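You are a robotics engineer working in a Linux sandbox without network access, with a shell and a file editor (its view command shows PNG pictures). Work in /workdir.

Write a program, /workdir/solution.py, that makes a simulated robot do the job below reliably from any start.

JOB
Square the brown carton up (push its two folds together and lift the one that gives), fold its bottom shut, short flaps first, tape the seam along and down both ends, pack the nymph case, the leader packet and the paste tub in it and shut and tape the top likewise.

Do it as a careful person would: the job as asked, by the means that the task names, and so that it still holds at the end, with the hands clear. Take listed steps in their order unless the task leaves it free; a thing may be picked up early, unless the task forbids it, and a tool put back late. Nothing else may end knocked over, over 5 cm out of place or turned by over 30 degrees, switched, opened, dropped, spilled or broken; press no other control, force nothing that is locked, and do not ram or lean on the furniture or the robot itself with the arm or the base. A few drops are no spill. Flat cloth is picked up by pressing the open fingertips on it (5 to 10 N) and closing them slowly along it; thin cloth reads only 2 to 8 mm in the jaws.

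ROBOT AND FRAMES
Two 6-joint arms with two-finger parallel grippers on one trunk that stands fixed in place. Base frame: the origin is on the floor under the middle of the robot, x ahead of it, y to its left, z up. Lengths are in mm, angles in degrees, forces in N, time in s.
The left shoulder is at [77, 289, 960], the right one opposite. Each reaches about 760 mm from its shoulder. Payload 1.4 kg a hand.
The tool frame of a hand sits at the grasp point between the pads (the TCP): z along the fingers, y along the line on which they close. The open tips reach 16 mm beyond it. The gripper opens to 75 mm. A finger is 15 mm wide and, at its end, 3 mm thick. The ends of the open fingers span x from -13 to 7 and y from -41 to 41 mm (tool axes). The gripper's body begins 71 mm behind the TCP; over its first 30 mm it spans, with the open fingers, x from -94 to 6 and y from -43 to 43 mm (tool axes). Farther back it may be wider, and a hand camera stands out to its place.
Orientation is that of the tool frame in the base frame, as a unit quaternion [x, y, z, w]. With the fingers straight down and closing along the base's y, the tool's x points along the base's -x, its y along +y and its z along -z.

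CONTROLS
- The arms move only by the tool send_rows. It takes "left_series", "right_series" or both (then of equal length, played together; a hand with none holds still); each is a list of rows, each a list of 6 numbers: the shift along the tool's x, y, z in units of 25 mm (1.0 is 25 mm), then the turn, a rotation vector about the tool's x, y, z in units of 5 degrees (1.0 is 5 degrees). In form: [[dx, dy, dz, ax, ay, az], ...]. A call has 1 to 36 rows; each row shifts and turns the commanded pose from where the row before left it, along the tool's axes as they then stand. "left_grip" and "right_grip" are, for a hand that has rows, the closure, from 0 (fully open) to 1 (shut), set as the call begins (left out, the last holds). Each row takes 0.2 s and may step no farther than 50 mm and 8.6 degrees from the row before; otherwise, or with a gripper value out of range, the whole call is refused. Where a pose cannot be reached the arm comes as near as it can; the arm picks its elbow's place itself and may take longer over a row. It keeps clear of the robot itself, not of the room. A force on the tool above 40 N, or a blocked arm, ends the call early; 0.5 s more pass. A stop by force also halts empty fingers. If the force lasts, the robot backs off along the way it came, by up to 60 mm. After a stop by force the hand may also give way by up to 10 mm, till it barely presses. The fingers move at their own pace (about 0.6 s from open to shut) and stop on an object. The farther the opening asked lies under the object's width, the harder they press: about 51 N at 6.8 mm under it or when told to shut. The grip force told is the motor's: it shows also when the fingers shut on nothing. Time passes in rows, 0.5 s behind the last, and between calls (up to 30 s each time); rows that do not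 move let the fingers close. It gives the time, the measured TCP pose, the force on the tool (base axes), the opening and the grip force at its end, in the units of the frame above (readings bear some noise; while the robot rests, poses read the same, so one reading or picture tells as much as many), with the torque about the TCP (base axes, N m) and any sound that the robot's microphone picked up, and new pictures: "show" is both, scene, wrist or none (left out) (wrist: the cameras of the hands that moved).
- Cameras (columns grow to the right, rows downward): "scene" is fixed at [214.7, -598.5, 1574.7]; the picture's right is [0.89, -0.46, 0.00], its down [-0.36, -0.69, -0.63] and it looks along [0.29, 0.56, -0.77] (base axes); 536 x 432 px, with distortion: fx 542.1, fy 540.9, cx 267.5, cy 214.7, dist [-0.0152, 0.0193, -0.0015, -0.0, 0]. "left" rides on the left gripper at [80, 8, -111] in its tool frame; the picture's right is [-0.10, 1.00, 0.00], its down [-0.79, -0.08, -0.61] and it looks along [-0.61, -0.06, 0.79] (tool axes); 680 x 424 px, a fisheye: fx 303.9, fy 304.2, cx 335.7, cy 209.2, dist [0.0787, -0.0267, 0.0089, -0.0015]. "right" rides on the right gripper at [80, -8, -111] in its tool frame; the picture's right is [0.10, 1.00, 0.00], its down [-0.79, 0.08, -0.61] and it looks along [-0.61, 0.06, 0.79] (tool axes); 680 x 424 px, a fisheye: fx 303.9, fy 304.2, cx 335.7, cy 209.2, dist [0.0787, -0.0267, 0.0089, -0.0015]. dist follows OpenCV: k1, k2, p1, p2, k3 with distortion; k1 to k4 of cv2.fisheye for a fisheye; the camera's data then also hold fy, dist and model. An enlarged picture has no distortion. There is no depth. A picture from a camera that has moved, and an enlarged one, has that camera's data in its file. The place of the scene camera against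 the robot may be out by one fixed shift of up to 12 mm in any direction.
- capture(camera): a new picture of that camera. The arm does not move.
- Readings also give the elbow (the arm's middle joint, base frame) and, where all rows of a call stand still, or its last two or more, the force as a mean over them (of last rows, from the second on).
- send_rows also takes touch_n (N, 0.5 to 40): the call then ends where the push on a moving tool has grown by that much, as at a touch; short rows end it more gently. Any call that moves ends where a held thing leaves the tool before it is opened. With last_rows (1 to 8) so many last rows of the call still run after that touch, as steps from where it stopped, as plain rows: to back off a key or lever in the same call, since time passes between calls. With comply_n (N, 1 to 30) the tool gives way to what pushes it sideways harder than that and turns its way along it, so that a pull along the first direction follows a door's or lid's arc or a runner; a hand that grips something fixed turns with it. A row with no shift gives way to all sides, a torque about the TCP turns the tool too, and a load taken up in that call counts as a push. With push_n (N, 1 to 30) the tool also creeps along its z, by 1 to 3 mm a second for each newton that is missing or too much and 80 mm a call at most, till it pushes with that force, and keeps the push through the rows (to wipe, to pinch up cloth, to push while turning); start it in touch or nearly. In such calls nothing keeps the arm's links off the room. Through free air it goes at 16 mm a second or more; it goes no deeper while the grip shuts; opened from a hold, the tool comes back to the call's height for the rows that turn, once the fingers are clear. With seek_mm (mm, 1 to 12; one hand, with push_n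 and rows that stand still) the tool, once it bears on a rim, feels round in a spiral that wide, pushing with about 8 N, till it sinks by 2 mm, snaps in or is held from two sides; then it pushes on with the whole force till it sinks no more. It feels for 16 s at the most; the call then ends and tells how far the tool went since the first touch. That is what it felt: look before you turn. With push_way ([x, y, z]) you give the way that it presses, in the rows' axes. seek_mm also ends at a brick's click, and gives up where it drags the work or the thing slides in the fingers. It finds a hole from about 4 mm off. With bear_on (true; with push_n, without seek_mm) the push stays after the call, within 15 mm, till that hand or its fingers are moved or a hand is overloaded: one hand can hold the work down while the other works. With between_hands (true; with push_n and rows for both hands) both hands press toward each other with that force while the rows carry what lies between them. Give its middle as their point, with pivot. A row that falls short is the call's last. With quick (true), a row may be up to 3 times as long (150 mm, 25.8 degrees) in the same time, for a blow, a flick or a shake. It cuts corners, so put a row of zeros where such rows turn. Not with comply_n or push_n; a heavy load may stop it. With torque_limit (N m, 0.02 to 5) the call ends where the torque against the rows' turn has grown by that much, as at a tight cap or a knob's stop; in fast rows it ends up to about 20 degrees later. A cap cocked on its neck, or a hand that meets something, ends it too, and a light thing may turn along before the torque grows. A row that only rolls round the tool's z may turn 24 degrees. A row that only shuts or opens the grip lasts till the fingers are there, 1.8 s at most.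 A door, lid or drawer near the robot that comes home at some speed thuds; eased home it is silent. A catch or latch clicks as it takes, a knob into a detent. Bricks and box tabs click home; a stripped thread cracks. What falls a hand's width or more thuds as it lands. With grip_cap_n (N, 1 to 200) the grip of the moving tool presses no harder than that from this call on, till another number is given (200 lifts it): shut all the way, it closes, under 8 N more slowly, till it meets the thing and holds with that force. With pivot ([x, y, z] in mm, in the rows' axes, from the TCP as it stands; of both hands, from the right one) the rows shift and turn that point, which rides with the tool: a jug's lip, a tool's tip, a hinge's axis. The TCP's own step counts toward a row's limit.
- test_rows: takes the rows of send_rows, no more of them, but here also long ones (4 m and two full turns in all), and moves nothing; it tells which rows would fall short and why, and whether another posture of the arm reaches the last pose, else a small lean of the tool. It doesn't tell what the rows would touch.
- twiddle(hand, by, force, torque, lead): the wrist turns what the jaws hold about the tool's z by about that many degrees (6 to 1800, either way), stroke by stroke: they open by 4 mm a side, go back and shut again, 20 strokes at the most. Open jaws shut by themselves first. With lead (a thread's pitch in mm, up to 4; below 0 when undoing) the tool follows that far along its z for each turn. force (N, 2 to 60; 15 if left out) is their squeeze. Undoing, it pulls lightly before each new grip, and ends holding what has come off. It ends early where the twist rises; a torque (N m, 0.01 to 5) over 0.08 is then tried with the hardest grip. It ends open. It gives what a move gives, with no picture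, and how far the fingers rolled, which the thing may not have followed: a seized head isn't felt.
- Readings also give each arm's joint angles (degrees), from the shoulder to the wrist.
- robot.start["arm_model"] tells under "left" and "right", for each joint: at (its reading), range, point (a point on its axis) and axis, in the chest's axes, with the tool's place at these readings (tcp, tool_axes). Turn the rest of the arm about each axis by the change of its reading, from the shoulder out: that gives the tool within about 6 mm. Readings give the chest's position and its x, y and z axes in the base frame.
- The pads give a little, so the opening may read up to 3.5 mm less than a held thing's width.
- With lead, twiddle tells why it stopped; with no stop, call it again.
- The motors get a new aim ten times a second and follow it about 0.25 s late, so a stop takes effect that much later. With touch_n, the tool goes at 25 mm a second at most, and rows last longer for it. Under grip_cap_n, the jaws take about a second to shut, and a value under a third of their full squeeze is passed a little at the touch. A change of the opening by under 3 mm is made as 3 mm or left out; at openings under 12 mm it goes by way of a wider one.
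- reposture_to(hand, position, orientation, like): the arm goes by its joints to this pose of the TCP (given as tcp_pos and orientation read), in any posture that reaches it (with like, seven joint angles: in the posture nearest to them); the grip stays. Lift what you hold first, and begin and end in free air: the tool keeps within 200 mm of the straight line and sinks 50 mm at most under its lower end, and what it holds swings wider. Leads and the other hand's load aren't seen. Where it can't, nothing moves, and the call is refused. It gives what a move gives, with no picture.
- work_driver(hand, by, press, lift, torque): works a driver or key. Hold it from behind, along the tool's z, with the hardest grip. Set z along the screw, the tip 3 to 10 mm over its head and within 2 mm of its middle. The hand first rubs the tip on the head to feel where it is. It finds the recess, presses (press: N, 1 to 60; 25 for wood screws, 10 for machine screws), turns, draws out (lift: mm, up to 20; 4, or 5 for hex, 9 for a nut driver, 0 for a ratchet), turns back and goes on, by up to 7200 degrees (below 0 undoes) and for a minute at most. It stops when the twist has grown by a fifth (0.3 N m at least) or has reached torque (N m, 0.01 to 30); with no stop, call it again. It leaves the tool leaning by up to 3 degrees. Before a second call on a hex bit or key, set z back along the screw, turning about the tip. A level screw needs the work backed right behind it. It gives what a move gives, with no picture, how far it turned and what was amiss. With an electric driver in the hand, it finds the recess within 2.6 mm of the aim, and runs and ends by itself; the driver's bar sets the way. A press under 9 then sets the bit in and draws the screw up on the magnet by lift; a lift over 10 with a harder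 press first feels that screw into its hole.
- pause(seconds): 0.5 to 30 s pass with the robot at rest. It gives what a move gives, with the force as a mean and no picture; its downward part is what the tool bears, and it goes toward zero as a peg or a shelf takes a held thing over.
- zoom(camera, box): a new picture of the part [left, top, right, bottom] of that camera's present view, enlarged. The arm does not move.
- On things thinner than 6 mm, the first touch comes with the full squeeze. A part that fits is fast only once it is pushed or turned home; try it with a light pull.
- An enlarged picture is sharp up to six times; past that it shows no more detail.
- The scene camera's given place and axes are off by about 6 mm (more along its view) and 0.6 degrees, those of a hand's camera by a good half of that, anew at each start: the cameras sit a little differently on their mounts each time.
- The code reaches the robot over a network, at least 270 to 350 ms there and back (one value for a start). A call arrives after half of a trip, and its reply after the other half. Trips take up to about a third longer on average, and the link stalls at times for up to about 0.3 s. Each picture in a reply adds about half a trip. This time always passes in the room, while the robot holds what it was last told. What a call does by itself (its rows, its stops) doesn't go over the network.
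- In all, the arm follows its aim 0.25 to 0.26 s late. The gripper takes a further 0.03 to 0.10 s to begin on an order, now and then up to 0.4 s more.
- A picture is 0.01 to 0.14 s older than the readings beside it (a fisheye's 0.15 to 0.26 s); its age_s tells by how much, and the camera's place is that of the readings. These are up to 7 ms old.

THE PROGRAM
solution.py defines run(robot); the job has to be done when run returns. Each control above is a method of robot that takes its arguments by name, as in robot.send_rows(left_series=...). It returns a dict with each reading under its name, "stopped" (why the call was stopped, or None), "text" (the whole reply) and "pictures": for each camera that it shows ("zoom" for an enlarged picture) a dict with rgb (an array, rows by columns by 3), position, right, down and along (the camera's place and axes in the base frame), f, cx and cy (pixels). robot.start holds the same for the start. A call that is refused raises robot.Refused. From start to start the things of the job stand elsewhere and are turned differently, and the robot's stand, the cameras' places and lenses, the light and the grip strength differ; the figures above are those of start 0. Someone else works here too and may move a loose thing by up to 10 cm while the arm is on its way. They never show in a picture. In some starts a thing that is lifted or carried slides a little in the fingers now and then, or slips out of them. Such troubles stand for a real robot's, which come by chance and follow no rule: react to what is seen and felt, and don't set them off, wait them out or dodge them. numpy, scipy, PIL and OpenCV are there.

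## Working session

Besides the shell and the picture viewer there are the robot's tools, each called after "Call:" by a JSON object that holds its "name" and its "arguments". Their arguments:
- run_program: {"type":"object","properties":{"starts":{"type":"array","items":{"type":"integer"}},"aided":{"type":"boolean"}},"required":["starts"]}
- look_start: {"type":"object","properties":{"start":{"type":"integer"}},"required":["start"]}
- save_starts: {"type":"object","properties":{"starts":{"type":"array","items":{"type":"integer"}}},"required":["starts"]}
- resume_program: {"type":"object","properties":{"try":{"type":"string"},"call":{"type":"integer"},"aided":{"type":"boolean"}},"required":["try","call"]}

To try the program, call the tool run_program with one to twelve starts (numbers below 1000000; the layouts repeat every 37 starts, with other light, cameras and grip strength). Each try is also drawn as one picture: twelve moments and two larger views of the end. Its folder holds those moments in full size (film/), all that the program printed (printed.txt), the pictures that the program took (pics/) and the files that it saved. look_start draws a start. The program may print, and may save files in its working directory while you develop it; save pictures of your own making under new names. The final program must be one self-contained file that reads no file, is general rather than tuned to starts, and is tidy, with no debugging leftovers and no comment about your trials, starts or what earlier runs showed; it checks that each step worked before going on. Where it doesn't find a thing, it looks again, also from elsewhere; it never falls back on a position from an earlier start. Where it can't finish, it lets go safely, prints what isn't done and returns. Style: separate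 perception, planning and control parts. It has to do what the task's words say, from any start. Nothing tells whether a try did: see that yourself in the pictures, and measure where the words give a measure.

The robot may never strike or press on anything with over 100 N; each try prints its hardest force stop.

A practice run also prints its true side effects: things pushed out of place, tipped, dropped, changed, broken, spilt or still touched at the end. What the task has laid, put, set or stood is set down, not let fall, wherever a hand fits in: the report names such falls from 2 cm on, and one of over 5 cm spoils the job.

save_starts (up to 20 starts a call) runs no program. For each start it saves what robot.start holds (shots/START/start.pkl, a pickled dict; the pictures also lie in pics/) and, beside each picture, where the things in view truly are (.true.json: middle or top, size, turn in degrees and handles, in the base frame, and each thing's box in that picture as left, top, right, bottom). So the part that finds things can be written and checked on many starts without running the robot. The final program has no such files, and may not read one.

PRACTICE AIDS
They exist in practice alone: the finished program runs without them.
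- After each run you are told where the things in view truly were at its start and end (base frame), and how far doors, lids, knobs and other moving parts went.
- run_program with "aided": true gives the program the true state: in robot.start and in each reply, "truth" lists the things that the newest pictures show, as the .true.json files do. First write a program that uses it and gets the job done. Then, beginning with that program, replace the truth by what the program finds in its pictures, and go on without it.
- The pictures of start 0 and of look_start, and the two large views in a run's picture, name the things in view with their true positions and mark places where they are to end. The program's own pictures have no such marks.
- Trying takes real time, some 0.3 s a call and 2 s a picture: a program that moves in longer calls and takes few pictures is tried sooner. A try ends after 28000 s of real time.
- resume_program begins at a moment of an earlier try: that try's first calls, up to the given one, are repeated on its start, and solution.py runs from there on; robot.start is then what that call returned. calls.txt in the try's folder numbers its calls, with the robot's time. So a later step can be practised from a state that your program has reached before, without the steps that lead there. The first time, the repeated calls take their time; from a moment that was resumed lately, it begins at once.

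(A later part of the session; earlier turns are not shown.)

```bash
cd /workdir; cat dev/job.py
```

```text
# ---------------------------------------------------------------- control: the steps of the job

OPEN, SHUT = {h: 0.0 for h in HANDS}, {h: 1.0 for h in HANDS}


class Stuck(Exception):
    """A step could not be done."""


def closure(width):
    return float(np.clip(1 - width / 75, 0, 1))


class Bench:
    """Knows where things are and looks again when they are needed."""

    def __init__(self, rig):
        self.rig = rig
        self.ground = self.flat = self.gun = self.carton = self.spot = None
        self.items = {}

    def overview(self, stations):
        views = []
        for station in stations:
            self.rig.travel({h: surveying(h, *station) for h in HANDS}, OPEN)
            views += [self.rig.view(h) for h in HANDS]
        return views

    def watch(self, target, hands=HANDS, **how):
        self.rig.travel({h: watching(h, target, **how) for h in hands}, {h: 0.0 for h in hands})
        return [self.rig.view(h) for h in hands]

    def survey(self):
        views = []
        for stations in (OVERVIEW, SECOND_OVERVIEW):
            views += self.overview(stations)
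            self.flat, self.gun = find_flat(views), find_gun(views)
            self.items = {name: find_item(views, name) for name in SIZE}
            if all(T is not None for T in (self.flat, self.gun, *self.items.values())):
                break
        else:
            raise Stuck('the carton, the gun or an item is not to be seen')
        loose = [footprint(self.flat, FLAT_SIZE), self.gun_footprint()]
        self.ground = Ground(views, loose + [footprint(A, SIZE[n]) for n, A in self.items.items()])
        self.spot = work_spot(self.ground.edge, self.ground.back)

    def gun_footprint(self):
        return footprint(self.gun @ pose(GUN_MIDDLE), (310, 125))

    def see(self, what, find, target, hands=HANDS):
        """Looks at a place, then from elsewhere, then over the whole table, till find gives a result."""
        for look in (lambda: self.watch(target, hands), lambda: self.watch(target, hands, slant=35, distance=330),
                     lambda: self.overview(OVERVIEW)):
            found = find(look())
            if found is not None:
                return found
        raise Stuck(f'the {what} is not to be seen')

    def see_flat(self):
        self.flat = self.see('flat carton', find_flat, pos(self.flat))
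        return self.flat

    def see_gun(self):
        self.gun = self.see('tape gun', find_gun, apply(self.gun, GUN_MIDDLE), ('left',))
        return self.gun

    def see_item(self, name):
        self.items[name] = self.see(name, lambda views: find_item(views, name), pos(self.items[name]), ('right',))
        return self.items[name]

    def see_carton(self, **expected):
        guess = self.carton._replace(**expected)
        self.carton = self.see('carton', lambda views: fit_carton(views, guess), pos(guess.pose) + 30 * Z)
        return self.carton

    def room(self, points, beside=()):
        """How far these points lie from the table's edge and from all that stands on it but the things named."""
        others = [footprint(A, SIZE[n]) for n, A in self.items.items() if n not in beside]
        if self.flat is not None and 'carton' not in beside:
            others.append(footprint(self.flat, FLAT_SIZE))
        if self.carton is not None:
            others.append(footprint(self.carton.pose, (220, 160)))
        return min([self.ground.room(points)] + [distance(points, other) for other in others])


class Items:
    """Handles the three items with the right hand."""

    def __init__(self, rig, bench):
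        self.rig, self.bench = rig, bench

    def drag_nearer(self, name):
        """Draws an item that is too far to grasp toward the arm, with the fingertips on its top."""
        rig, A = self.rig, self.bench.items[name]
        outline, inward = footprint(A, SIZE[name]), heading(shoulder('right') - pos(A))
        options = []
        for turn in range(-75, 76, 15):
            room = 30.0
            for length in range(20, 260, 20):
                v = rot(Z, inward + turn) @ X * length
                room = min(room, self.bench.room(outline + v[:2], [name]) + max(0, 40 - length) / 2)
                near = np.linalg.norm((pos(A) + v - shoulder('right'))[:2]) < GRASP_REACH
                options.append((min(room, 15) * 10 + 100 * near - 0.2 * length - 0.3 * abs(turn)
                                - np.linalg.norm((pos(A) + v - shoulder('right'))[:2]) * (not near) / 2, tuple(v)))
                if near:
                    break
        v = vec(*max(options)[1])
        log('drag', name, I(pos(A)), I(v), round(max(options)[0]))  #DEV
        rig.travel({'right': drag_pose(name, A, 60)}, {'right': 1})
        rig.settle({'right': drag_pose(name, A, 15)}, tries=1)
        rig.drag({'right': [drag_pose(name, shifted(A, t * v)) for t in np.linspace(0, 1, 5)]})
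        self.bench.items[name] = shifted(A, v)

    def pick(self, name, offset=0.0):
        """Takes an item; returns the hand's pose in the item's frame."""
        rig, bench, width = self.rig, self.bench, SIZE[name][1]
        A = bench.see_item(name)
        for _ in range(8):
            G = item_grasp(name, A, offset)
            if G is None:
                self.drag_nearer(name)
                A = bench.see_item(name)
                continue
            rig.travel({'right': up(G, 60)}, {'right': 0})
            rig.settle({'right': up(G, 45)}, tries=1)
            seen = find_item([rig.view('right')], name, A)
            if seen is None:
                rig.lift('right', 80)
                A = bench.see_item(name)
                continue
            moved, A = gap(A, seen), seen
            bench.items[name] = A
            if moved[0] > 20 or moved[1] > 15 or item_grasp(name, A, offset) is None:
                continue
            G = A @ min(item_grasps(name, offset), key=lambda T: gap(A @ T, G)[1])
            rig.settle({'right': up(G, 22)}, tries=1)
            if not rig.go('right', G, step=10) and abs(rig.grip('right', 1, 25) - width) < 6:
                rig.go('right', up(G, 45), step=15)
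                if abs(rig.width('right') - width) < 6:
                    return inv(A) @ G
            rig.grip('right', 0)
            rig.lift('right', 70)
            A = bench.see_item(name)
        raise Stuck(f'the {name} could not be picked up')

    def holding(self, name):
        return abs(self.rig.width('right') - SIZE[name][1]) < 6

    def in_the_way(self, name, zone):
        return distance(footprint(self.bench.items[name], SIZE[name]), zone) < 15

    def free_place(self, name, zone, grasp):
        A, best = self.bench.items[name], (-np.inf, None)
        for x in np.arange(self.bench.ground.edge + 40, 620, 20):
            for y in np.arange(-520, -100, 20):
                away = vec(x, y, 0) - shoulder('right') * vec(1, 1, 0)
                if not 200 < np.linalg.norm(away) < GRASP_REACH:
                    continue
                for yaw in (heading(away), heading(away) + 75, heading(away) - 75):
                    B = placed(x, y, A[2, 3], yaw + heading(A[:3, 0]) - heading((A @ grasp)[:3, 0]) + 180)
                    outline = footprint(B, SIZE[name])
                    room = min(self.bench.room(outline, [name]), distance(outline, zone), 40)
                    score = room - 0.03 * gap(A, B)[0] - 0.02 * gap(A, B)[1]
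                    if score > best[0] and margin('right', B @ grasp, up(B @ grasp, 60)) > 5:
                        best = score, B
        return best[1]

    def set_aside(self, name, zone):
        rig, items = self.rig, self.bench.items
        grasp = self.pick(name)
        B = self.free_place(name, zone, grasp)
        log('aside', name, show(items[name]), show(B))  #DEV
        rig.travel({'right': up(B @ grasp, 45)}, step=25)
        if self.holding(name):
            rig.settle({'right': up(B @ grasp, 15)}, tries=1)
            rig.go('right', up(B @ grasp, -3), step=8)
            items[name] = B
        rig.grip('right', 0)
        rig.go('right', up(B @ grasp, 45))
        rig.lift('right', 50)

    def clear(self, zone):
        """Brings all items within reach, but away from where the carton will be handled."""
        items = self.bench.items
        for _ in range(14):
            far = [n for n in items if item_grasp(n, items[n], STOWAGE[n][0]) is None]
            names = far + [n for n in items if self.in_the_way(n, zone)]
            if not names:
                return
            name = min(names, key=lambda n: np.linalg.norm(pos(items[n]) - shoulder('right')))
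            if name in far:
                self.bench.see_item(name)
                self.drag_nearer(name)
            else:
                self.set_aside(name, zone)
            self.bench.see_item(name)
        raise Stuck('the items could not be brought within reach and out of the way')

    def stow(self, name):
        """Lays an item on the carton's middle strip, which the short flaps leave free."""
        rig, bench = self.rig, self.bench
        offset, _, _, foot = STOWAGE[name]
        for _ in range(3):
            C = bench.carton.pose
            rig.travel({'left': parked('left')})
            self.pick(name, offset)
            over = stowing_pose(name, C, 150)
            via = reachable('right', tip_at(vec(C[0, 3] - 20, C[1, 3] - 190, tip_of(over)[2]), rig.aim('right')[:3, :3]))
            rig.travel({'right': via}, step=25)
            rig.travel({'right': over}, step=25)
            rig.settle({'right': over}, tries=1)
            if not self.holding(name):
                continue
            rig.go('right', stowing_pose(name, C, 100), step=15)
            rig.settle({'right': stowing_pose(name, C, 45)}, step=15)
            rig.touch('right', Z * (foot + SIZE[name][2] - GRIP_DEPTH - 50), 4)
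            rig.grip('right', closure(SIZE[name][1] + 10))
            rig.go('right', *[stowing_pose(name, C, z) for z in (60, 100, 150)], step=20)
            del bench.items[name]
            bench.see_carton()
            return
        raise Stuck(f'the {name} could not be packed')


class Gun:
    """Handles the tape gun with the left hand."""

    def __init__(self, rig, bench):
        self.rig, self.bench = rig, bench
        self.home = None
        self.in_hand = False
        self.free_trim = np.eye(4)
        self.bias = np.zeros(4)

    def take(self, grasp):
        rig, bench = self.rig, self.bench
        for _ in range(4):
            U = bench.see_gun()
            rig.travel({'left': up(U @ grasp, 90)}, {'left': 0})
            rig.settle({'left': up(U @ grasp, 60)}, tries=1)
            seen = find_gun([rig.view('left')], U)
            if seen is not None and gap(seen, U)[0] < 30:
                bench.gun = U = seen
                rig.settle({'left': up(U @ grasp, 40)}, tries=1)
                self.free_trim = rig.trim['left']
                if not rig.go('left', U @ grasp, step=15) and 17 < rig.grip('left', 1) < 27:
                    self.in_hand = True
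                    return U
                rig.grip('left', 0)
            rig.lift('left', 90)
        raise Stuck('the tape gun could not be picked up')

    def release(self, U, grasp):
        rig = self.rig
        rig.trim['left'] = self.free_trim
        rig.go('left', up(U @ grasp, -2), step=10)
        rig.grip('left', 0.2)
        self.in_hand, self.bench.gun = False, U
        rig.go('left', up(U @ grasp, 50), reachable('left', up(U @ grasp, 110)))

    def bearing(self, U, grasp):
        return loaded('left', U @ grasp, [(GUN_WEIGHT * Z, apply(U, (-130, 48, 0)))])

    def lay(self, goal):
        """Moves the lying gun to another place on the table."""
        for _ in range(3):
            U = self.take(CARRY_GRASP)
            if self.home is None:
                self.home = U
            middle = pose(GUN_MIDDLE)
            path = [up(blend(U @ middle, goal @ middle, t), 12) @ inv(middle) for t in np.linspace(0, 1, 6)]
            self.rig.go('left', *[self.bearing(P, CARRY_GRASP) for P in path], step=20, turn=5)
            self.release(goal, CARRY_GRASP)
            off = gap(self.bench.see_gun() @ middle, goal @ middle)
            if off[0] < 25 and off[1] < 12:
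                return
        raise Stuck('the tape gun could not be laid in place')

    def roller(self, C):
        """Where the readings put the roller on the carton, and the gun's pitch."""
        U = inv(C) @ self.rig.pose('left') @ inv(TAPING_GRASP)
        return np.r_[pos(U), heading((-U[0, 0], -U[2, 0]))]

    def to(self, C, x, z, pitch, push=(0, 0), step=8.0, pressed=None, gain=0.6):
        """Moves the roller in the seam's plane; what it misses across the push is made up next time."""
        goal = vec(x, 0, z, pitch)
        aim = goal + self.bias
        if self.rig.go('left', taping_pose(C, aim[:3], aim[3], push), step=step, turn=4):
            raise Stuck('the tape gun was stopped')
        free = vec(pressed != 'wall', 1, pressed != 'top', 1)
        self.bias = np.clip(self.bias + gain * free * (goal - self.roller(C)), -25, 25)

    def sighted(self, C):
        """The carton's frame, shifted so that the readings give the roller's place as it is seen."""
        view = self.rig.view('right')
        carton = fit_carton([view], self.bench.carton, steady=True)
        if carton is None:
            return C
        self.bench.carton = carton
        read = self.rig.pose('left') @ inv(TAPING_GRASP)
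        seen = find_roller(view, carton, apply(inv(C), pos(read)))
        return C if seen is None else shifted(carton.pose, pos(read) - apply(carton.pose, seen))

    def tape(self):
        """Lays one strip up the near end, along the seam and down the far end, and cuts it."""
        rig, C = self.rig, self.bench.carton.pose
        wall, top = HALF_LONG + BOARD + ROLLER, SHUT_FACE + ROLLER
        U = self.take(TAPING_GRASP)
        self.bias = np.zeros(4)
        rig.go('left', self.bearing(up(U, 150), TAPING_GRASP), step=15)
        rig.travel({'left': taping_pose(C, (45, 155, 120), 82)}, step=25, turn=6)
        rig.go('left', taping_pose(C, (-95, 105, 115), 88), step=25)
        self.to(C, -132, 78, 84, step=15, gain=0.9)
        self.to(C, -126, 64, 80)
        C = self.sighted(C)
        self.to(C, -130, 40, 80)
        self.to(C, -129, -2, 79, step=12)
        rig.listen()
        self.to(C, -wall, -2, 79, (4, 0), 6, 'wall')
        for z in (20, 42):
            self.to(C, -wall, z, 80, (4, 1.5), 8, 'wall')
        log('near', rig.listen())  #DEV
        self.to(C, -wall, 56, 82, (1.5, 0), 8, 'wall')
        self.to(C, -108, top + 8, 87)
        self.to(C, -90, top + 6, 92)
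        self.to(C, -88, top, 92, (0, -8), 8, 'top')
        for x in (-84, -56, -28):
            C = self.sighted(C)
            self.to(C, x, top, 92, (2.5, -8), 8, 'top')
        log('top', rig.listen())  #DEV
        self.leave_seam()
        for x, pitch in ((5, 80), (38, 63), (68, 49)):
            self.to(C, x, top, pitch, (2.5, -7), 8, 'top')
< truncated lines 334-364 >
...hifted(steady_pose(C, 25), -50 * C[:3, 1]), steady_pose(C, 18), step=20)
        self.rig.go('right', steady_pose(C, 0, 12), step=10)

    def put_down(self):
        U = gun_ready(self.bench.ground.edge)
        self.rig.travel({'left': self.bearing(up(U, 185), TAPING_GRASP)}, step=25, turn=6)
        self.rig.go('left', self.bearing(up(U, 20), TAPING_GRASP), step=20)
        self.release(U, TAPING_GRASP)


class Job:
    def __init__(self, robot):
        self.rig = Rig(robot)
        self.bench = Bench(self.rig)
        self.items = Items(self.rig, self.bench)
        self.gun = Gun(self.rig, self.bench)

    def place(self, z, turned=0.0):
        x, y, yaw = self.bench.spot
        return placed(x, y, z, yaw + turned)

    def flat_place(self):
        y = min(self.bench.gun_footprint()[:, 1].min() - FOLD - 130, 70)
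        return placed(min(np.clip(self.bench.spot[0] + 45, 0, 445), self.bench.ground.back - 135), y, TABLE, 0)

    def make_room(self):
        self.bench.survey()
        F, goal = self.bench.flat, self.flat_place()
        swept = [footprint(blend(F, goal, t), FLAT_SIZE) for t in np.linspace(0.3, 1, 8)]
        fingers = footprint(goal @ pose((0, -FOLD - 25, 0)), (90, 60))
        self.items.clear(np.vstack(swept + [fingers, footprint(self.place(TABLE), (310, 240))]))

    def fetch_flat(self):
        """Slides the flat carton to where both hands reach its folds, with its bottom flaps near."""
        rig, goal = self.rig, self.flat_place()
        for _ in range(9):
            F = self.bench.see_flat()
            turn = -heading(F[:3, 0])
            if gap(F, goal)[0] < 18 and abs(turn) < 6:
                return F
            turn = np.clip(turn, -50, 50)
            end = pose(pos(goal), rot(Z, turn) @ F[:3, :3])
            at = {h: (F[:3, :3].T @ rot(Z, -turn / 2) @ vec(-30, 92 * SIDE[h], 0))[:2] for h in HANDS}
            rig.travel({h: up(slide_pose(h, F, at[h]), 70) for h in HANDS}, SHUT)
            rig.settle({h: up(slide_pose(h, F, at[h]), 18) for h in HANDS}, tries=1)
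            rig.drag({h: [slide_pose(h, blend(F, end, t), at[h]) for t in np.linspace(0, 1, 7)] for h in HANDS})
            self.bench.flat = end
        raise Stuck('the flat carton could not be slid into reach')

    def meet_folds(self, F, height):
        """Brings the left fingertips to the foot of their fold and the right ones to the middle of theirs."""
        rig = self.rig

        def beside(clear, z):
            return {h: fold_pose(h, F, SIDE[h] * (FOLD + clear), z[h]) for h in HANDS}

        rig.travel(beside(16, dict(left=90, right=90)), SHUT)
        rig.settle(beside(16, dict(left=18, right=18)), tries=1)
        level = {}
        for h, lift in (('left', 2.0), ('right', height)):
            rig.touch(h, -35 * Z)
            level[h] = min(rig.tip(h, F)[2], 6) + lift
            rig.nudge(h, 14 * Z)
        rig.move(beside(12, {h: level[h] + 2 for h in HANDS}), step=8)
        for inward in (4, 4, 12):
            steps = {h: Z * (level[h] - rig.tip(h, F)[2]) - inward * SIDE[h] * F[:3, 1] for h in HANDS}
            rig.move({h: shifted(rig.aim(h), steps[h]) for h in HANDS}, step=4)
        return {h: apply(inv(F), tip_of(rig.aim(h)))[1:] + (5 * SIDE[h], 0) for h in HANDS}

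    def open_folds(self, F, height):
        """Pushes the two folds together, lifts the right one and leads its wall past upright."""
        rig, tips = self.rig, self.meet_folds(F, height)
        hinge = tips['right'] + (2 * HALF_SHORT, -4)

        def squeeze(hand, force, lift=0.0):
            push = -SIDE[hand] * force * F[:3, 1] - Z * (hand == 'left')
            return pressing(hand, fold_pose(hand, F, *tips[hand] + (0, lift * (hand == 'right'))), push)

        def span():
            return np.linalg.norm(rig.tip('left', F) - rig.tip('right', F))

        rig.follow({h: [squeeze(h, *p) for p in ((5, 0), (12, 0), (18, 5), (20, 24))] for h in HANDS}, step=4, turn=2)
        held, opened = span(), False
        if held > 2 * FOLD - 35:
            rig.move({'left': squeeze('left', 12), 'right': squeeze('right', 16, 45)}, step=4, turn=2)
            log('folds', round(held), round(span()))  #DEV
            rig.move({'left': squeeze('left', 4), 'right': wall_pose(F, hinge, 45)}, step=4, turn=2)
            rig.go('right', wall_pose(F, hinge, 54), wall_pose(F, hinge, 62), step=8)
            opened = span() < held - 20
            log('folds', round(held), round(span()))  #DEV
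        if opened:
            for _ in range(2):
                rig.go('right', *[wall_pose(F, hinge, a) for a in np.linspace(65, 118, 11)])
                rig.wait(30)
                snap(rig, 'max')  #DEV
                rig.go('right', *[wall_pose(F, hinge, a) for a in np.linspace(110, 50, 6)])
                snap(rig, 'rest')  #DEV
        elif held > 2 * FOLD - 35:
            rig.follow({h: [squeeze(h, 10, 24), squeeze(h, 3, 3)] for h in HANDS}, step=8, turn=3)
        clear = {h: up(shifted(rig.aim(h), 22 * SIDE[h] * F[:3, 1]), 12) for h in HANDS}
        rig.move(clear, step=12)
        rig.move({h: reachable(h, fold_pose(h, F, SIDE[h] * (FOLD + 25), 190)) for h in HANDS})
        return opened

    def square(self):
        bench = self.bench
        for height in (6.5, 8.0, 5.0, 7.0, 9.5, 6.0, 3.5):
            F = self.fetch_flat()
            if self.open_folds(F, height):
                bench.flat, bench.carton = None, Carton(lying_tube(F))
                bench.see_carton()
                return
        raise Stuck('the carton did not square up')

    def let_go(self):
        """The right hand leaves the long flap that it pinches."""
        rig = self.rig
        rig.grip('right', 0.5)
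        rig.go('right', backed(rig.aim('right'), 70), up(backed(rig.aim('right'), 70), 40))

    def stand_up(self):
        """Stands the tube on its top flaps, turned ahead by as much as the folding turns it back."""
        rig, bench = self.rig, self.bench
        L, C = bench.carton.pose @ pose((bench.carton.offset(), 0, 0)), self.place(ON_FLAPS, 14)
        grasp = upper_flap_grasp(15)
        entry = pose(pos(upper_flap_grasp(0)), upper_flap_grasp(24)[:3, :3])
        rig.travel({'right': up(L @ backed(entry, 55), 60)}, {'right': 0.1})
        rig.settle({'right': L @ backed(entry, 55)}, tries=1)
        rig.settle({'right': L @ entry}, step=20)
        rig.go('right', L @ grasp, grip=1, step=5, grip_cap_n=200)
        rig.wait(1)
        log('pinch', rig.width('right'))  #DEV
        lifted = shifted(L, vec(0, 10, 50))
        path = [blend(lifted, up(C, 25), t) @ upper_flap_grasp(15 - 15 * t) for t in np.linspace(0, 1, 8)]
        rig.go('right', path[0], step=10)
        rig.go('right', *path, step=20, turn=5)
        rig.settle({'right': up(C, 18) @ upper_flap_grasp(0)}, tries=1)
        rig.go('right', C @ upper_flap_grasp(0), step=8)
        self.let_go()
        bench.see_carton(pose=C @ pose((15, 0, 0)), shear=12.0)

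    def align(self):
        """Slides the carton back to the work spot by a long flap, if it has wandered off."""
        rig, bench, grasp = self.rig, self.bench, upper_flap_grasp(0)
        for _ in range(3):
            C = bench.carton.pose
            goal = self.place(C[2, 3], 1)
            if gap(C, goal)[0] < 20 and gap(C, goal)[1] < 5:
                return
            rig.travel({'right': up(C @ backed(grasp, 70), 20)}, {'right': 0.2})
            rig.settle({'right': C @ backed(grasp, 60)}, tries=1)
            rig.settle({'right': C @ grasp}, tries=1, step=20)
            log('pinch', rig.grip('right', 1))  #DEV
            rig.go('right', *[up(blend(C, goal, t), 2) @ grasp for t in (0.5, 1)], step=10, turn=3)
            rig.settle({'right': goal @ grasp}, tries=1)
            self.let_go()
            bench.see_carton(pose=goal)

    def splay(self):
        """Bends the long flaps outward, so that the short ones pass between them."""
        rig, C = self.rig, self.bench.carton.pose

        def tips(y, z):
            return {h: splay_pose(h, C, y, z) for h in HANDS}

        rig.travel(tips(52, 150), SHUT)
        rig.settle(tips(52, 135), tries=1)
        for y, z, step in ((52, 96, 12), (84, 96, 6), (58, 100, 10), (58, 160, 30)):
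            rig.move(tips(y, z), step=step)
        self.bench.see_carton()

    def start_shorts(self):
        """Bends the short flaps in one by one from above, as a squeeze would collapse the loose tube."""
        rig, bench = self.rig, self.bench
        for k, end in enumerate((1, -1)):
            for _ in range(4):
                carton = bench.carton
                first = min(carton.shorts[k], 0)
                if carton.shorts[k] > 22:
                    break
                rig.travel({'left': starting_pose(carton, end, first, lift=45, inward=-12), 'right': parked('right')}, SHUT)
                rig.settle({'left': starting_pose(carton, end, first, lift=22, inward=-12)}, tries=1)
                presses = zip((first + 5, 12, 20, 30, 45, 60, 72), (3, 5, 6, 6, 6, 6, 6))
                if not rig.go('left', *[starting_pose(carton, end, a, f, inward=5) for a, f in presses], step=4):
                    rig.wait(5)
                    rig.go('left', *[starting_pose(carton, end, a) for a in (60, 45, 30)], step=15)
                rig.go('left', starting_pose(carton, end, 25, lift=50), step=15)
                squared = carton.pose @ pose(R=rot(Z, -0.6 * carton.shear))
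                bench.see_carton(pose=squared, shear=2.0, shorts=tuple(np.where(np.arange(2) == k, 38, carton.shorts)))
            else:
                raise Stuck('a short flap does not bend in')

    def fold_shorts(self):
        """Folds both short flaps far past level, so that they spring back no farther than level."""
        rig, bench = self.rig, self.bench
        for _ in range(4):
            C, now = bench.carton.pose, dict(zip(HANDS, bench.carton.shorts))
            rig.travel({h: short_pose(h, C, min(now[h], 60) - 22, lift=62) for h in HANDS}, SHUT)
            rig.settle({h: short_pose(h, C, now[h] - 22) for h in HANDS}, tries=1, step=15)
            angles = [*np.arange(min(now.values()) + 5, 141, 15), 150, 160]
            folds = {h: [short_pose(h, C, max(a, now[h]), min(5.5, a / 4) if a < 80 else 4) for a in angles] for h in HANDS}
            if not rig.follow(folds, step=5):
                rig.wait(20)
                rig.follow({h: [short_pose(h, C, a) for a in (130, 105, 80, 55)] for h in HANDS}, step=15)
            rig.move({h: short_pose(h, C, 55, lift=70) for h in HANDS}, step=20)
            if min(bench.see_carton(shorts=(92.0, 92.0)).shorts) > 85:
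                return
            if min(bench.carton.shorts) < 40:
                self.splay()
        raise Stuck('the short flaps do not stay down')

    def fold_longs(self):
        """Creases the long flaps one by one, then holds both down with the right hand."""
        rig, bench = self.rig, self.bench
        for side in (-1, 1):
            C = bench.carton.pose
            over = long_pose(C, side, 0, lift=60 if side > 0 else 35, inward=-12)
            rig.travel({'left': parked('left'), 'right': over}, {'right': 1})
            rig.settle({'right': long_pose(C, side, 0, lift=22, inward=-12)}, tries=1)
            forces = (3, 6, 8, 8, 8, 8, 8, 8) if side < 0 else (3, 6, 8, 8, 8, 12, 14, 15)
            path = [long_pose(C, side, a, f, inward=5 * (side < 0 or a < 40))
                    for a, f in zip((5, 12, 20, 30, 45, 60, 75, 90), forces)]
            rig.go('right', *path, step=8)
            rig.wait(5)
            rig.go('right', long_pose(C, side, 90, lift=70), step=15)
            bench.see_carton(longs=(50.0 * (side > 0), 50.0))
        C = bench.carton.pose
        aside = watching('left', pos(C) + 50 * Z, slant=55, distance=450)
        rig.travel({'left': aside, 'right': hold_pose(C, 130, 38)}, {'right': 1})
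        rig.settle({'right': hold_pose(C, 110, 38)}, tries=1)
        rig.go('right', *[hold_pose(C, *p) for p in ((80, 35, 8), (65, 28, 12), (55, 18, 14), (49, 18, 14))], step=8)
        bench.carton = fit_carton([rig.view(h) for h in HANDS], bench.carton._replace(longs=(90.0, 90.0)))

    def close_end(self):
        self.fold_shorts()
        self.align()
        self.fold_longs()
        self.gun.tape()
        C = self.bench.see_carton().pose
        self.bench.watch(apply(C, (100, 0, 20)), ('left',), bearing=heading(C[:3, 0]) - 125, slant=55, distance=260)

    def close_bottom(self):
        self.start_shorts()
        self.close_end()

    def turn_over(self):
        """Tips the carton onto its far end with both hands, then stands it on its bottom with the left."""
        rig, bench = self.rig, self.bench
        C, (x, y, _) = bench.carton.pose, bench.spot
        end = placed(min(max(x - 25, 385), bench.ground.back - 181), y, TABLE, 5)

        def clamp(angle, force=0.0, clear=0.0, lift=0.0):
            return {h: up(clamp_pose(h, C, end, angle, force, clear), lift) for h in HANDS}

        rig.travel(clamp(0, 0, 18, 50), SHUT)
        rig.settle(clamp(0, 0, 18), tries=1, step=15)
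        rig.move(clamp(0), step=5)
        angles = (0, 5, 10, 15, 22, 30, 38, 45, 52, 60, 66, 72, 78, 84, 90)
        rig.follow({h: [clamp(a, 12)[h] for a in angles] for h in HANDS}, step=8, turn=4)
        rig.move(clamp(90, 0, 18), step=6)
        rig.move({h: reachable(h, T) for h, T in clamp(90, 0, 40, 60).items()})
        lying = end @ pose((LONG_HINGE + FLAP, 0, 103.5), rot(Y, -90))
        N = swung(bench.see_carton(pose=lying, shorts=(0.0, 0.0), longs=(0.0, 0.0), legs=90.0).pose, -22)
        C = self.place(ON_BOTTOM)
        grasp = side_flap_grasp(N, C)
        rig.travel({'left': up(N @ backed(grasp, 48), 120), 'right': parked('right')}, {'left': 0.1})
        rig.settle({'left': N @ backed(grasp, 48)}, tries=1)
        rig.settle({'left': N @ grasp}, tries=1, step=12)
        log('pinch', rig.grip('left', 1))  #DEV
        rig.go('left', *[righting(N, C, t) @ grasp for t in np.linspace(0, 1, 9)], step=15, turn=5)
        rig.settle({'left': righting(N, C, 1) @ grasp}, tries=1)
        rig.go('left', C @ grasp, step=6)
        rig.grip('left', 0.5)
        rig.go('left', backed(rig.aim('left'), 45))
        bench.see_carton(pose=C)

    def pack(self):
        self.splay()
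        for name in (CASE, PACKET, TUB):
            self.items.stow(name)

    def steps(self):
        return [('make room for the carton', self.make_room),
                ('square the carton up', self.square),
                ('stand it bottom up', self.stand_up),
                ('lay the tape gun ready', lambda: self.gun.lay(gun_ready(self.bench.ground.edge))),
                ('shut and tape the bottom', self.close_bottom),
                ('turn the carton over', self.turn_over),
                ('pack the items', self.pack),
                ('shut and tape the top', self.close_end),
                ('put the tape gun back', lambda: self.gun.lay(self.gun.home))]
```

```bash
cd /workdir; sed -n 330,368p dev/job.py; cat dev/things.py; cat dev/rig.py
```

```text
        log('top', rig.listen())  #DEV
        self.leave_seam()
        for x, pitch in ((5, 80), (38, 63), (68, 49)):
            self.to(C, x, top, pitch, (2.5, -7), 8, 'top')
        self.steady()
        C = self.sighted(C)
        self.to(C, 96, top, 39, (2.5, -7), 8, 'top')
        log('top2', rig.listen())  #DEV
        C = self.sighted(C)
        self.to(C, wall, top - 2, 37, (1.5, -2), 8, 'top')
        self.to(C, wall + 9, 48, 36)
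        self.to(C, wall, 36, 36, (-4, 0), 8, 'wall')
        for z in (15, -8):
            self.to(C, wall, z, 37, (-4, -1), 8, 'wall')
        log('far', rig.listen())  #DEV
        for pitch in (45, 55, 63):
            self.to(C, wall, -8, pitch, (-4, 0), 8, 'wall')
            if 'snap' in rig.listen():
                log('snap', pitch)  #DEV
                break
        self.to(C, wall + 22, 5, pitch)
        self.to(C, wall + 18, 100, 72, step=20)
        rig.lift('right', 90, step=20)
        self.put_down()

    def leave_seam(self):
        """Once the tape holds the flaps, the right hand makes way."""
        C = self.bench.carton.pose
        self.rig.go('right', hold_pose(C, SHUT_FACE + 12, 18), step=12)
        self.rig.go('right', hold_pose(C, SHUT_FACE + 18, -90), step=20)

    def steady(self):
        """The right hand holds the carton beside the seam, against the push on the far end."""
        C = self.bench.carton.pose
        self.rig.go('right', shifted(steady_pose(C, 25), -50 * C[:3, 1]), steady_pose(C, 18), step=20)
        self.rig.go('right', steady_pose(C, 0, 12), step=10)

    def put_down(self):
        U = gun_ready(self.bench.ground.edge)
# ---------------------------------------------------------------- the things of the job

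TABLE = 730.0

# The carton's frame lies in the middle of its walls: x along the seam, z to the end being worked on.
HALF_LONG, HALF_SHORT, BOARD, FLAP = 100.0, 70.0, 3.5, 70.0
SHORT_HINGE, LONG_HINGE = 42.0, 46.0
SHUT_FACE = LONG_HINGE + BOARD
ON_FLAPS, ON_BOTTOM = TABLE + LONG_HINGE + FLAP, TABLE + 48
# The flat carton's frame lies under its middle: the bottom flaps point along -x, the folds lie on y.
FOLD = HALF_LONG + HALF_SHORT
FLAT_SIZE = (2 * (LONG_HINGE + FLAP), 2 * FOLD, 11.0)

# The gun's frame lies in its roller: x from the handle to the roller, z along the roller's axis.
ROLLER, ROLLER_HALF = 12.0, 25.0
GUN_LEVEL = TABLE + 29
GUN_MIDDLE = vec(-141.5, 50.5, 0)
TAPE_ROLL = vec(-107.5, 60, 0)
GUN_WEIGHT = 5.0

CASE, PACKET, TUB = 'nymph case', 'leader packet', 'paste tub'
SIZE = {CASE: (96.0, 56.0, 26.0), PACKET: (80.0, 52.0, 28.0), TUB: (45.0, 45.0, 32.0)}

# ---------------------------------------------------------------- control: moving the arms

class Rig:
    """Moves the arms along paths of absolute poses, trimmed for the sag of the soft joints."""

    def __init__(self, robot):
        self.robot = robot
        self.last = robot.start
        self.sent = {h: self.pose(h) for h in HANDS}
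        self.trim = {h: np.eye(4) for h in HANDS}
        self.heard = ''

    def pose(self, hand):
        R = Rotation.from_quat(self.last[hand + '_orientation']).as_matrix()
        return pose(self.last[hand + '_tcp_pos'], R)

    def width(self, hand):
        return self.last[hand + '_gripper_width']

    def tip(self, hand, T):
        """Where the fingertips are in the frame T."""
        return apply(inv(T), tip_of(self.pose(hand)))

    def trimmed(self, hand, T):
        return pose(pos(T) + pos(self.trim[hand]), self.trim[hand][:3, :3] @ T[:3, :3])

    def aim(self, hand):
        """The pose last asked of the hand."""
        T, trim = self.sent[hand], self.trim[hand]
        return pose(pos(T) - pos(trim), trim[:3, :3].T @ T[:3, :3])

    def note(self, reply):
        self.last = reply
        self.heard += str(reply.get('heard', ''))

    def listen(self):
        """The sounds since the last time."""
        heard, self.heard = self.heard, ''
        return heard

    def view(self, hand):
        reply = self.robot.capture(camera=hand)
        self.seen(hand, reply)  #DEV
        return View(reply['pictures'][hand], self.pose(hand), hand, self.width(hand))

    def wait(self, seconds):
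        self.note(self.robot.pause(seconds=seconds))

    def send(self, paths, grips=None, **options):
        """Plays one row for each commanded pose; returns why it stopped, if it did."""
        args = {h + '_grip': float(g) for h, g in (grips or {}).items()}
        for hand, path in paths.items():
            steps = [inv(A) @ B for A, B in zip([self.sent[hand]] + path, path)]
            args[hand + '_series'] = [np.r_[pos(S) / 25, rotvec(S) / 5].tolist() for S in steps]
        lag = {h: pos(self.pose(h)) - pos(self.sent[h]) for h in paths}
        self.note(self.robot.send_rows(**args, **options))
        stopped = self.last['stopped'] or next((k for k in self.last if 'out of reach' in k), None)
        for hand, path in paths.items():
            if 'is now the measured one' in (stopped or ''):
                self.sent[hand] = self.pose(hand)
            elif stopped:
                path = [self.sent[hand]] + path
                fine = [blend(A, B, t) for A, B in zip(path, path[1:]) for t in np.linspace(0, 1, 11)]
                here = shifted(self.pose(hand), -lag[hand])
                self.sent[hand] = min(fine, key=lambda T: np.hypot(*gap(T, here)))
            else:
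                self.sent[hand] = path[-1]
        trace(self, paths)  #DEV
        return stopped

    def follow(self, paths, grips=None, step=35.0, turn=8.0, **options):
        """Moves the hands together through their lists of poses."""
        paths = {h: [self.trimmed(h, T) for T in path] for h, path in paths.items()}
        rows = {h: [] for h in paths}
        before = {h: self.sent[h] for h in paths}
        for k in range(max(map(len, paths.values()))):
            goal = {h: path[min(k, len(path) - 1)] for h, path in paths.items()}
            gaps = [gap(before[h], goal[h]) for h in paths]
            n = max(1, math.ceil(max(max(d / step, a / turn) for d, a in gaps)))
            for h in paths:
                rows[h] += [blend(before[h], goal[h], (i + 1) / n) for i in range(n)]
            before = goal
        for i in range(0, len(next(iter(rows.values()))), 36):
            stopped = self.send({h: r[i:i + 36] for h, r in rows.items()}, grips, **options)
            if stopped:
                return stopped
        return None

    def move(self, goals, grips=None, **options):
        return self.follow({h: [T] for h, T in goals.items()}, grips, **options)

    def travel(self, goals, grips=None, **options):
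        """Moves through free air by the joints, so that none of them runs into its limit."""
        paths = {h: by_joints(h, self.aim(h), reachable(h, T, 4)) for h, T in goals.items()}
        return self.follow(paths, grips, **options)

    def go(self, hand, *path, grip=None, **options):
        return self.follow({hand: list(path)}, None if grip is None else {hand: grip}, **options)

    def nudge(self, hand, v, **options):
        return self.go(hand, shifted(self.aim(hand), v), **options)

    def lift(self, hand, height, **options):
        return self.go(hand, reachable(hand, up(self.aim(hand), height), 4), **options)

    def settle(self, goals, within=2.0, tries=2, **options):
        """Goes to poses in free air and trims the commands till the readings agree."""
        if any(np.hypot(*gap(self.aim(h), T)) > 0.5 for h, T in goals.items()):
            if self.move(goals, **options):
                return False
        for _ in range(tries):
            off = {h: T for h, T in goals.items() if np.hypot(*gap(self.pose(h), T)) > within}
            if not off:
                break
            for h in off:
                here, sent = self.pose(h), self.sent[h]
                lead = pose(np.clip(pos(sent) - pos(here), -30, 30), sent[:3, :3] @ here[:3, :3].T)
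                self.trim[h] = blend(self.trim[h], lead, 0.9)
            self.move(off)
        return True

    def drag(self, paths):
        """Draws a thing along under the fingertips, till the readings say that they have arrived."""
        self.follow({h: dragging(h, path) for h, path in paths.items()}, step=10)
        for _ in range(2):
            short = {h: (tip_of(path[-1]) - tip_of(self.pose(h))) * (1, 1, 0) for h, path in paths.items()}
            if max(map(np.linalg.norm, short.values())) > 6:
                self.move({h: shifted(self.aim(h), short[h]) for h in paths}, step=8)
        self.follow({h: [up(path[-1], 8), up(path[-1], 90)] for h, path in paths.items()}, step=20)

    def touch(self, hand, v, newtons=3.0):
        """Moves by v at most, till the hand meets something."""
        return bool(self.nudge(hand, v, step=10, touch_n=newtons))

    def grip(self, hand, closure, newtons=200):
        self.send({hand: [self.sent[hand]]}, {hand: closure}, grip_cap_n=newtons)
        return self.width(hand)
```

```bash
cd /workdir; cat dev/plan.py; cat dev/stub.py dev/main.py
```

```text
# ---------------------------------------------------------------- planning: poses of the hands

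def up(T, height):
    return shifted(T, Z * height)


def backed(T, distance):
    return T @ pose((0, 0, -distance))


def leaning(toward_x, toward_y, camera=180.0):
    """Fingers that point down and lean toward x and y; the camera rides at this heading."""
    return from_rotvec(vec(toward_y, -toward_x, 0)) @ rot(Z, camera - 180) @ DOWN


def margin(hand, *poses):
    return min(joints(hand, T)[1] for T in poses)


def reachable(hand, T, wanted=6.0):
    """The pose leant about its fingertips, away from the shoulder, as far as the arm needs."""
    axis = np.cross(tip_of(T) - shoulder(hand), Z)
    best = T
    for lean in range(3, 40, 3):
        if margin(hand, best) >= wanted:
            break
        leant = tip_at(tip_of(T), rot(axis, lean) @ T[:3, :3])
        best = max(best, leant, key=lambda P: margin(hand, P))
    return best


def by_joints(hand, A, B):
    """A path on which the joints turn evenly and the tool does not dip below both ends."""
    a, b = joints(hand, A)[0], joints(hand, B)[0]
    path = [forward(hand, a + t * (b - a))[0] for t in np.linspace(0, 1, 9)[1:-1]]
    low = min(A[2, 3], B[2, 3])
    return [up(T, max(0.0, low - T[2, 3])) for T in path] + [B]


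def dragging(hand, path, force=5.0):
    """Commands that press the fingertips down along a path and overcome the friction of what they drag."""
    ways = [np.zeros(3)] + [unit(tip_of(B) - tip_of(A) + 1e-6) for A, B in zip(path, path[1:])]
    return [pressing(hand, T, force * (0.55 * way - Z)) for T, way in zip(path, ways)]


def watching(hand, target, bearing=None, slant=47.0, distance=385.0):
    """The pose that shows the target above the fingers, seen along this bearing and slant."""
    bearing = -SIDE[hand] * 62 if bearing is None else bearing
    sight = rot(Z, bearing) @ vec(sin(slant), 0, -cos(slant))
    R = rot(Z, bearing) @ leaning(slant - 22, 0)
    return reachable(hand, pose(target - distance * sight - R @ vec(80, 8 * SIDE[hand], -111), R), 4)


def surveying(hand, x, y, bearing):
    return pose((x, SIDE[hand] * y, TABLE + 305), rot(Z, -SIDE[hand] * bearing) @ leaning(10, 0))


OVERVIEW = ((330, 490, 70), (280, 170, 25))
SECOND_OVERVIEW = ((300, 400, 0), (400, 300, 80), (250, 120, -20))


def parked(hand):
    return surveying(hand, 280, 380, 0)


def work_spot(edge, back):
    """Where the carton is shut: well on the table, clear of what stands behind, in reach of both arms.

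    The seam runs to the right of the right forearm, so that the tape gun passes it.
    """
    x = max(edge + 73, min(405, back - 210), 348)
    y = np.interp(x, (348, 448), (55, 22))
    return vec(x, y, heading(vec(x, y, 0) - shoulder('right')) - 11)


# the flat carton

def slide_pose(hand, F, at):
    """Fingertips on the flat carton, at this point of it."""
    tip = apply(F, np.r_[at, 11])
    return reachable(hand, tip_at(tip, rot(Z, heading(tip - shoulder(hand))) @ leaning(30, 0)), 15)


def fold_pose(hand, F, y, z):
    """Shut fingertips beside a fold of the flat carton."""
    return F @ tip_at(vec(0, y, z), leaning(0, -35 * SIDE[hand]))


def wall_pose(F, hinge, angle, radius=130.0):
    """The right fingertips behind the wall that rises about this hinge."""
    return fold_pose('right', F, hinge[0] - radius * cos(angle), hinge[1] + radius * sin(angle))


def lying_tube(F):
    """The carton's frame once it is squared up where it lay flat."""
    return F @ pose((0, 35, HALF_SHORT + 2), np.column_stack([Y, -Z, -X]))


def upper_flap_grasp(bend):
    """The right hand's pinch on the lying tube's upper flap, which is bent up by so much."""
    hinge = pose((0, -68, LONG_HINGE))
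    grasp = pose((-30, -68, 84), frame(vec(1, 0, -1), vec(-1, 0, -1)))
    return hinge @ pose(R=rot(X, bend)) @ inv(hinge) @ grasp


# the flaps

def splay_pose(hand, C, y, z):
    """Fingertips inside a long flap."""
    R = rot(Y, -10 if hand == 'left' else -20) @ rot(X, -25 * SIDE[hand]) @ DOWN
    return reachable(hand, C @ tip_at(vec(-40, SIDE[hand] * y, z), R))


def short_pose(hand, C, angle, force=0.0, lift=0.0):
    """Fingertips on the outside of a short flap that is folded by this angle."""
    deep = np.clip((angle - 80) / 50, 0, 1)
    lean = np.interp(angle, (0, 25, 120), (40, 28, 26))
    R = leaning(5 * deep - 10, 3 * deep - 25, 90) if hand == 'left' else leaning(lean, 0)
    out = SIDE[hand] * X
    along, normal = Z * cos(angle) - out * sin(angle), out * cos(angle) + Z * sin(angle)
    tip = out * HALF_LONG + Z * (SHORT_HINGE + lift) + 43 * along + 8.5 * normal
    T = reachable(hand, C @ tip_at(tip, R), 8)
    return pressing(hand, T, -force * C[:3, :3] @ normal)


def ramp(C, side, slope, y, z, x, roll):
    """The right fingers' sloping backs laid across the carton, with their tips on this side."""
    back = unit(vec(0, -side, math.tan(math.radians(slope))))
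    R = rot(back, roll) @ frame(back, Z) @ frame(vec(-cos(39), 0, -sin(39)), -Z).T
    return C @ pose(vec(x, side * y, z) - R @ vec(-10, 0, TIP), R)


def starting_pose(carton, end, angle, force=0.0, lift=0.0, inward=0.0):
    """The left fingers' backs on the free edge of the short flap at this end."""
    E = carton.pose @ placed(end * HALF_LONG, 0, 0, -90 * end - 0.8 * carton.shear) @ pose((0, -HALF_LONG, 0))
    y = HALF_LONG - FLAP * sin(angle) + BOARD * cos(angle)
    z = SHORT_HINGE + FLAP * cos(angle) + BOARD * sin(angle)
    slope = float(np.interp(angle, (-20, 0, 25, 70), (42, 28, 28, 8)))
    T = ramp(E, 1, slope, y + 24 - inward, z + lift - 24 * math.tan(math.radians(slope)), 0, 15 * end)
    slant = float(np.interp(angle, (25, 55), (15, 0)))
    return pressing('left', T, -force * E[:3, :3] @ vec(0, sin(slant), cos(slant)), apply(E, (0, y, z)))


def long_pose(C, side, angle, force=0.0, lift=0.0, inward=0.0):
    """The right fingers' backs on the free edge of a long flap; the one on side -1 goes first."""
    y = HALF_SHORT - FLAP * sin(angle) + BOARD * cos(angle)
    z = LONG_HINGE + FLAP * cos(angle) + BOARD * sin(angle)
    x, level, least = (0, (50, 88), 60) if side < 0 else (30, (20, 50), 38)
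    slope = float(np.interp(angle, level, (28, 0)))
    reach = max(least, y + 24)
    T = ramp(C, side, slope, reach - inward, z + lift - (reach - y) * math.tan(math.radians(slope)), x, 35 * side)
    slant = float(np.interp(angle, (25, 55), (18, 0)))
    push = -force * C[:3, :3] @ vec(0, side * sin(slant), cos(slant))
    return pressing('right', T, push, apply(C, (x, side * y, z)))


def hold_pose(C, z, reach, force=0.0):
    """The right fingers across the far half of the seam, on both long flaps."""
    T = ramp(C, 1, 7, reach, z, 50, 20)
    return pressing('right', T, -force * Z, apply(C, (50, 0, SHUT_FACE)))


def steady_pose(C, lift=0.0, force=0.0):
    """The right fingertips on the shut carton beside the seam, with the camera on the seam."""
    T = ramp(C, 1, 16, -42, SHUT_FACE + lift, -20, 10)
    return pressing('right', T, -force * Z)


# turning the carton over

def clamp_pose(hand, C, end, angle, force=0.0, clear=0.0):
    """Fingertips on a long wall while the carton is tipped over its far edge, which ends at end."""
    edge = blend(C @ pose((103, 0, TABLE - ON_FLAPS)), end, min(1, angle / 60))
    lift = np.interp(angle, (0, 30, 50, 65, 72, 90), (0, 0, 15, 15, 0, -6))
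    tip = Z * lift + rot(Y, angle) @ vec(-186, SIDE[hand] * (74.5 + clear), 136)
    pitch = 0.8 * (np.clip(angle, 30, 70) - 50) - (5 if hand == 'left' else 25)
    T = reachable(hand, edge @ tip_at(tip, rot(Y, pitch) @ rot(X, -38 * SIDE[hand]) @ DOWN))
    return pressing(hand, T, -SIDE[hand] * force * edge[:3, 1])


def righting(lying, C, t):
    """The carton's pose on its way from lying on an end wall to standing at C."""
    tilt, yaw = 90 * (1 - t), heading(lying[:3, 1]) - 90
    p = pos(lying) + t * (pos(C) - pos(lying))
    p[2] = TABLE + 103.5 * sin(tilt) + 50 * cos(tilt) + 22
    return pose(p, rot(Z, yaw + t * (heading(C[:3, 0]) - yaw)) @ rot(Y, -tilt))


def swung(lying, deg):
    """The lying carton turned about the edge of its left flap."""
    edge = pose(apply(lying, (0, 72, 94)))
    return edge @ pose(R=rot(Z, deg)) @ inv(edge) @ lying


def side_flap_grasp(lying, C):
    """The left hand's pinch on the side flap of the lying carton, as steep as the arm's reach allows."""
    def grasp(lean):
        return pose((20 + max(0, 18 - lean), 72, 94), rot(Y, lean) @ DOWN)

    def ease(lean):
        ends = lying @ backed(grasp(lean), 48), righting(lying, C, 1) @ backed(grasp(lean), 35)
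        return min(margin('left', *ends), 8) + 0.1 * lean

    return grasp(max(range(-12, 31, 3), key=ease))


# the tape gun

CARRY_GRASP = pose((-200, 33.5, -3), leaning(10, 0))
TAPING_GRASP = pose((-195, 33.5, -3), leaning(5, 0) @ rot(Z, 180))


def gun_ready(edge):
    """How the gun must lie for the left hand to take it with the camera toward the roller."""
    return placed(max(445, edge + 125), 420, GUN_LEVEL, -62) @ pose(-GUN_MIDDLE)


def gun_pose(C, roller, pitch):
    """The gun with its roller at this point of the carton and its handle raised by pitch ahead of it."""
    back, side = vec(-cos(pitch), 0, -sin(pitch)), vec(-sin(pitch), 0, cos(pitch))
    return C @ pose(roller, np.column_stack([back, side, np.cross(back, side)]))


def taping_pose(C, roller, pitch, push=(0, 0)):
    """The left hand's command for that, bearing the gun and pushing along the carton's x and z."""
    U = gun_pose(C, roller, pitch)
    loads = [(GUN_WEIGHT * Z, apply(U, (-130, 48, 0))), (C[:3, :3] @ vec(push[0], 0, push[1]), pos(U))]
    return loaded('left', U @ TAPING_GRASP, loads)


# the contents

# name: (grasp point off the middle, y of the fingers in the carton, side of the camera, z of the foot)
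STOWAGE = {CASE: (27, 35, 1, -44), PACKET: (6, -34, -1, -17), TUB: (0, 43, 1, -17)}
GRIP_DEPTH = 16.0
GRASP_REACH = 470.0


def item_grasps(name, offset):
    """Upright grasps across an item, in its frame."""
    tip = vec(-offset, 0, SIZE[name][2] / 2 - GRIP_DEPTH)
    return [pose(R=rot(Z, a)) @ tip_at(tip, DOWN) for a in range(0, 360, 15 if name == TUB else 180)]


def item_grasp(name, A, offset):
    """The grasp that suits the right arm best, or None if the item is out of its reach."""
    def ease(T):
        return min(margin('right', T, up(T, 60)), 25) - 0.02 * abs(joints('right', T)[0][5])

    best = max((A @ T for T in item_grasps(name, offset)), key=ease)
    return best if margin('right', best, up(best, 60)) > 3 else None


def drag_pose(name, A, lift=0.0):
    """The right fingertips on top of an item."""
    tip = pos(A) + Z * (SIZE[name][2] / 2 + lift)
    return reachable('right', tip_at(tip, rot(Z, heading(tip - shoulder('right'))) @ leaning(35, 0)), 12)


def stowing_pose(name, C, z):
    """The right hand over an item's place in the carton, with its fingertips at height z."""
    _, y, camera, _ = STOWAGE[name]
    y *= np.interp(z, (60, 150), (1, 0.6))
    return reachable('right', C @ tip_at(vec(0, y, z), leaning(0, 0, 90 * camera)), 3)


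def footprint(T, size):
    """Points that cover a thing's outline on the table."""
    grid = [np.linspace(-s / 2, s / 2, int(s / 20) + 2) for s in size[:2]]
    return apply(T, [(x, y, 0) for x in grid[0] for y in grid[1]])[:, :2]


def distance(a, b):
    return float(np.sqrt(((a[:, None] - b[None]) ** 2).sum(2).min()))

from collections import namedtuple
class Carton(namedtuple('Carton','pose shear shorts longs legs',defaults=(0.0,(0.0,0.0),(0.0,0.0),0.0))):
    def offset(self): return -HALF_SHORT*sin(self.shear)
class View:
    def __init__(s,pic,tcp,hand,width): s.pic,s.tcp,s.hand,s.width=pic,tcp,hand,width; s.id=len(SEEN)-1
def find_flat(views): return record('find_flat',views,(),true_flat(views))
def find_gun(views,guess=None): return record('find_gun',views,(guess,),true_gun(views,guess))
def find_item(views,name,guess=None): return record('find_item',views,(name,guess),true_item(views,name,guess))
def fit_carton(views,guess,steady=False): return record('fit_carton',views,(tuple(guess),steady),true_carton(views,guess))
def find_roller(view,carton,guess): return record('find_roller',[view],(tuple(carton),guess),true_roller(view,carton,guess))
class Ground:
    def __init__(s,views,loose):
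        record('Ground',views,(loose,),None); t=merged(views)['scrap tray']['centre']
        s.tray=vec(*t[:2]); s.edge=t[0]-185; s.back=t[0]+125
    def room(s,P):
        q=np.abs(P-s.tray)-(42,52)
        r=np.abs(P-s.tray+(0,200))-(55,55)
        return min((P[:,0]-s.edge).min(),np.linalg.norm(np.maximum(q,0),axis=1).min(),np.linalg.norm(np.maximum(r,0),axis=1).min(),(P[:,1]-(s.tray[1]-340)).min(),(s.tray[0]+np.where(P[:,1]<s.tray[1]+20,70,330)-P[:,0]).min())
Rig.seen=seen
def run(robot):
    import traceback
    job=Job(robot); steps=job.steps(); first=0
    if STATE:
        S=pickle.loads(bytes.fromhex(STATE)); first=S['k']
        job.rig.sent,job.rig.trim=S['sent'],S['trim']; job.gun.home=S['home']
        for k,v in S['bench'].items(): setattr(job.bench,k,v)
        if job.bench.carton is not None: job.bench.carton=Carton(*job.bench.carton)
        job.bench.ground=Ground.__new__(Ground); job.bench.ground.__dict__=S['ground']
    if 'experiment' in globals(): steps[first]=('exp',lambda: experiment(job))
    for k,(name,step) in list(enumerate(steps))[first:LAST]:
        b=job.bench
        if k:
            job.rig.wait(0.5)
            dump('state',dict(k=k,clock=job.rig.last['clock'],sent=job.rig.sent,trim=job.rig.trim,home=job.gun.home,ground=b.ground.__dict__,bench=dict(flat=b.flat,gun=b.gun,carton=None if b.carton is None else tuple(b.carton),spot=b.spot,items=b.items)))
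        log('==',k,name)
        try: step()
        except Exception: log('!!',traceback.format_exc()[-600:]); print('failed',name); return
    log('== done')
```

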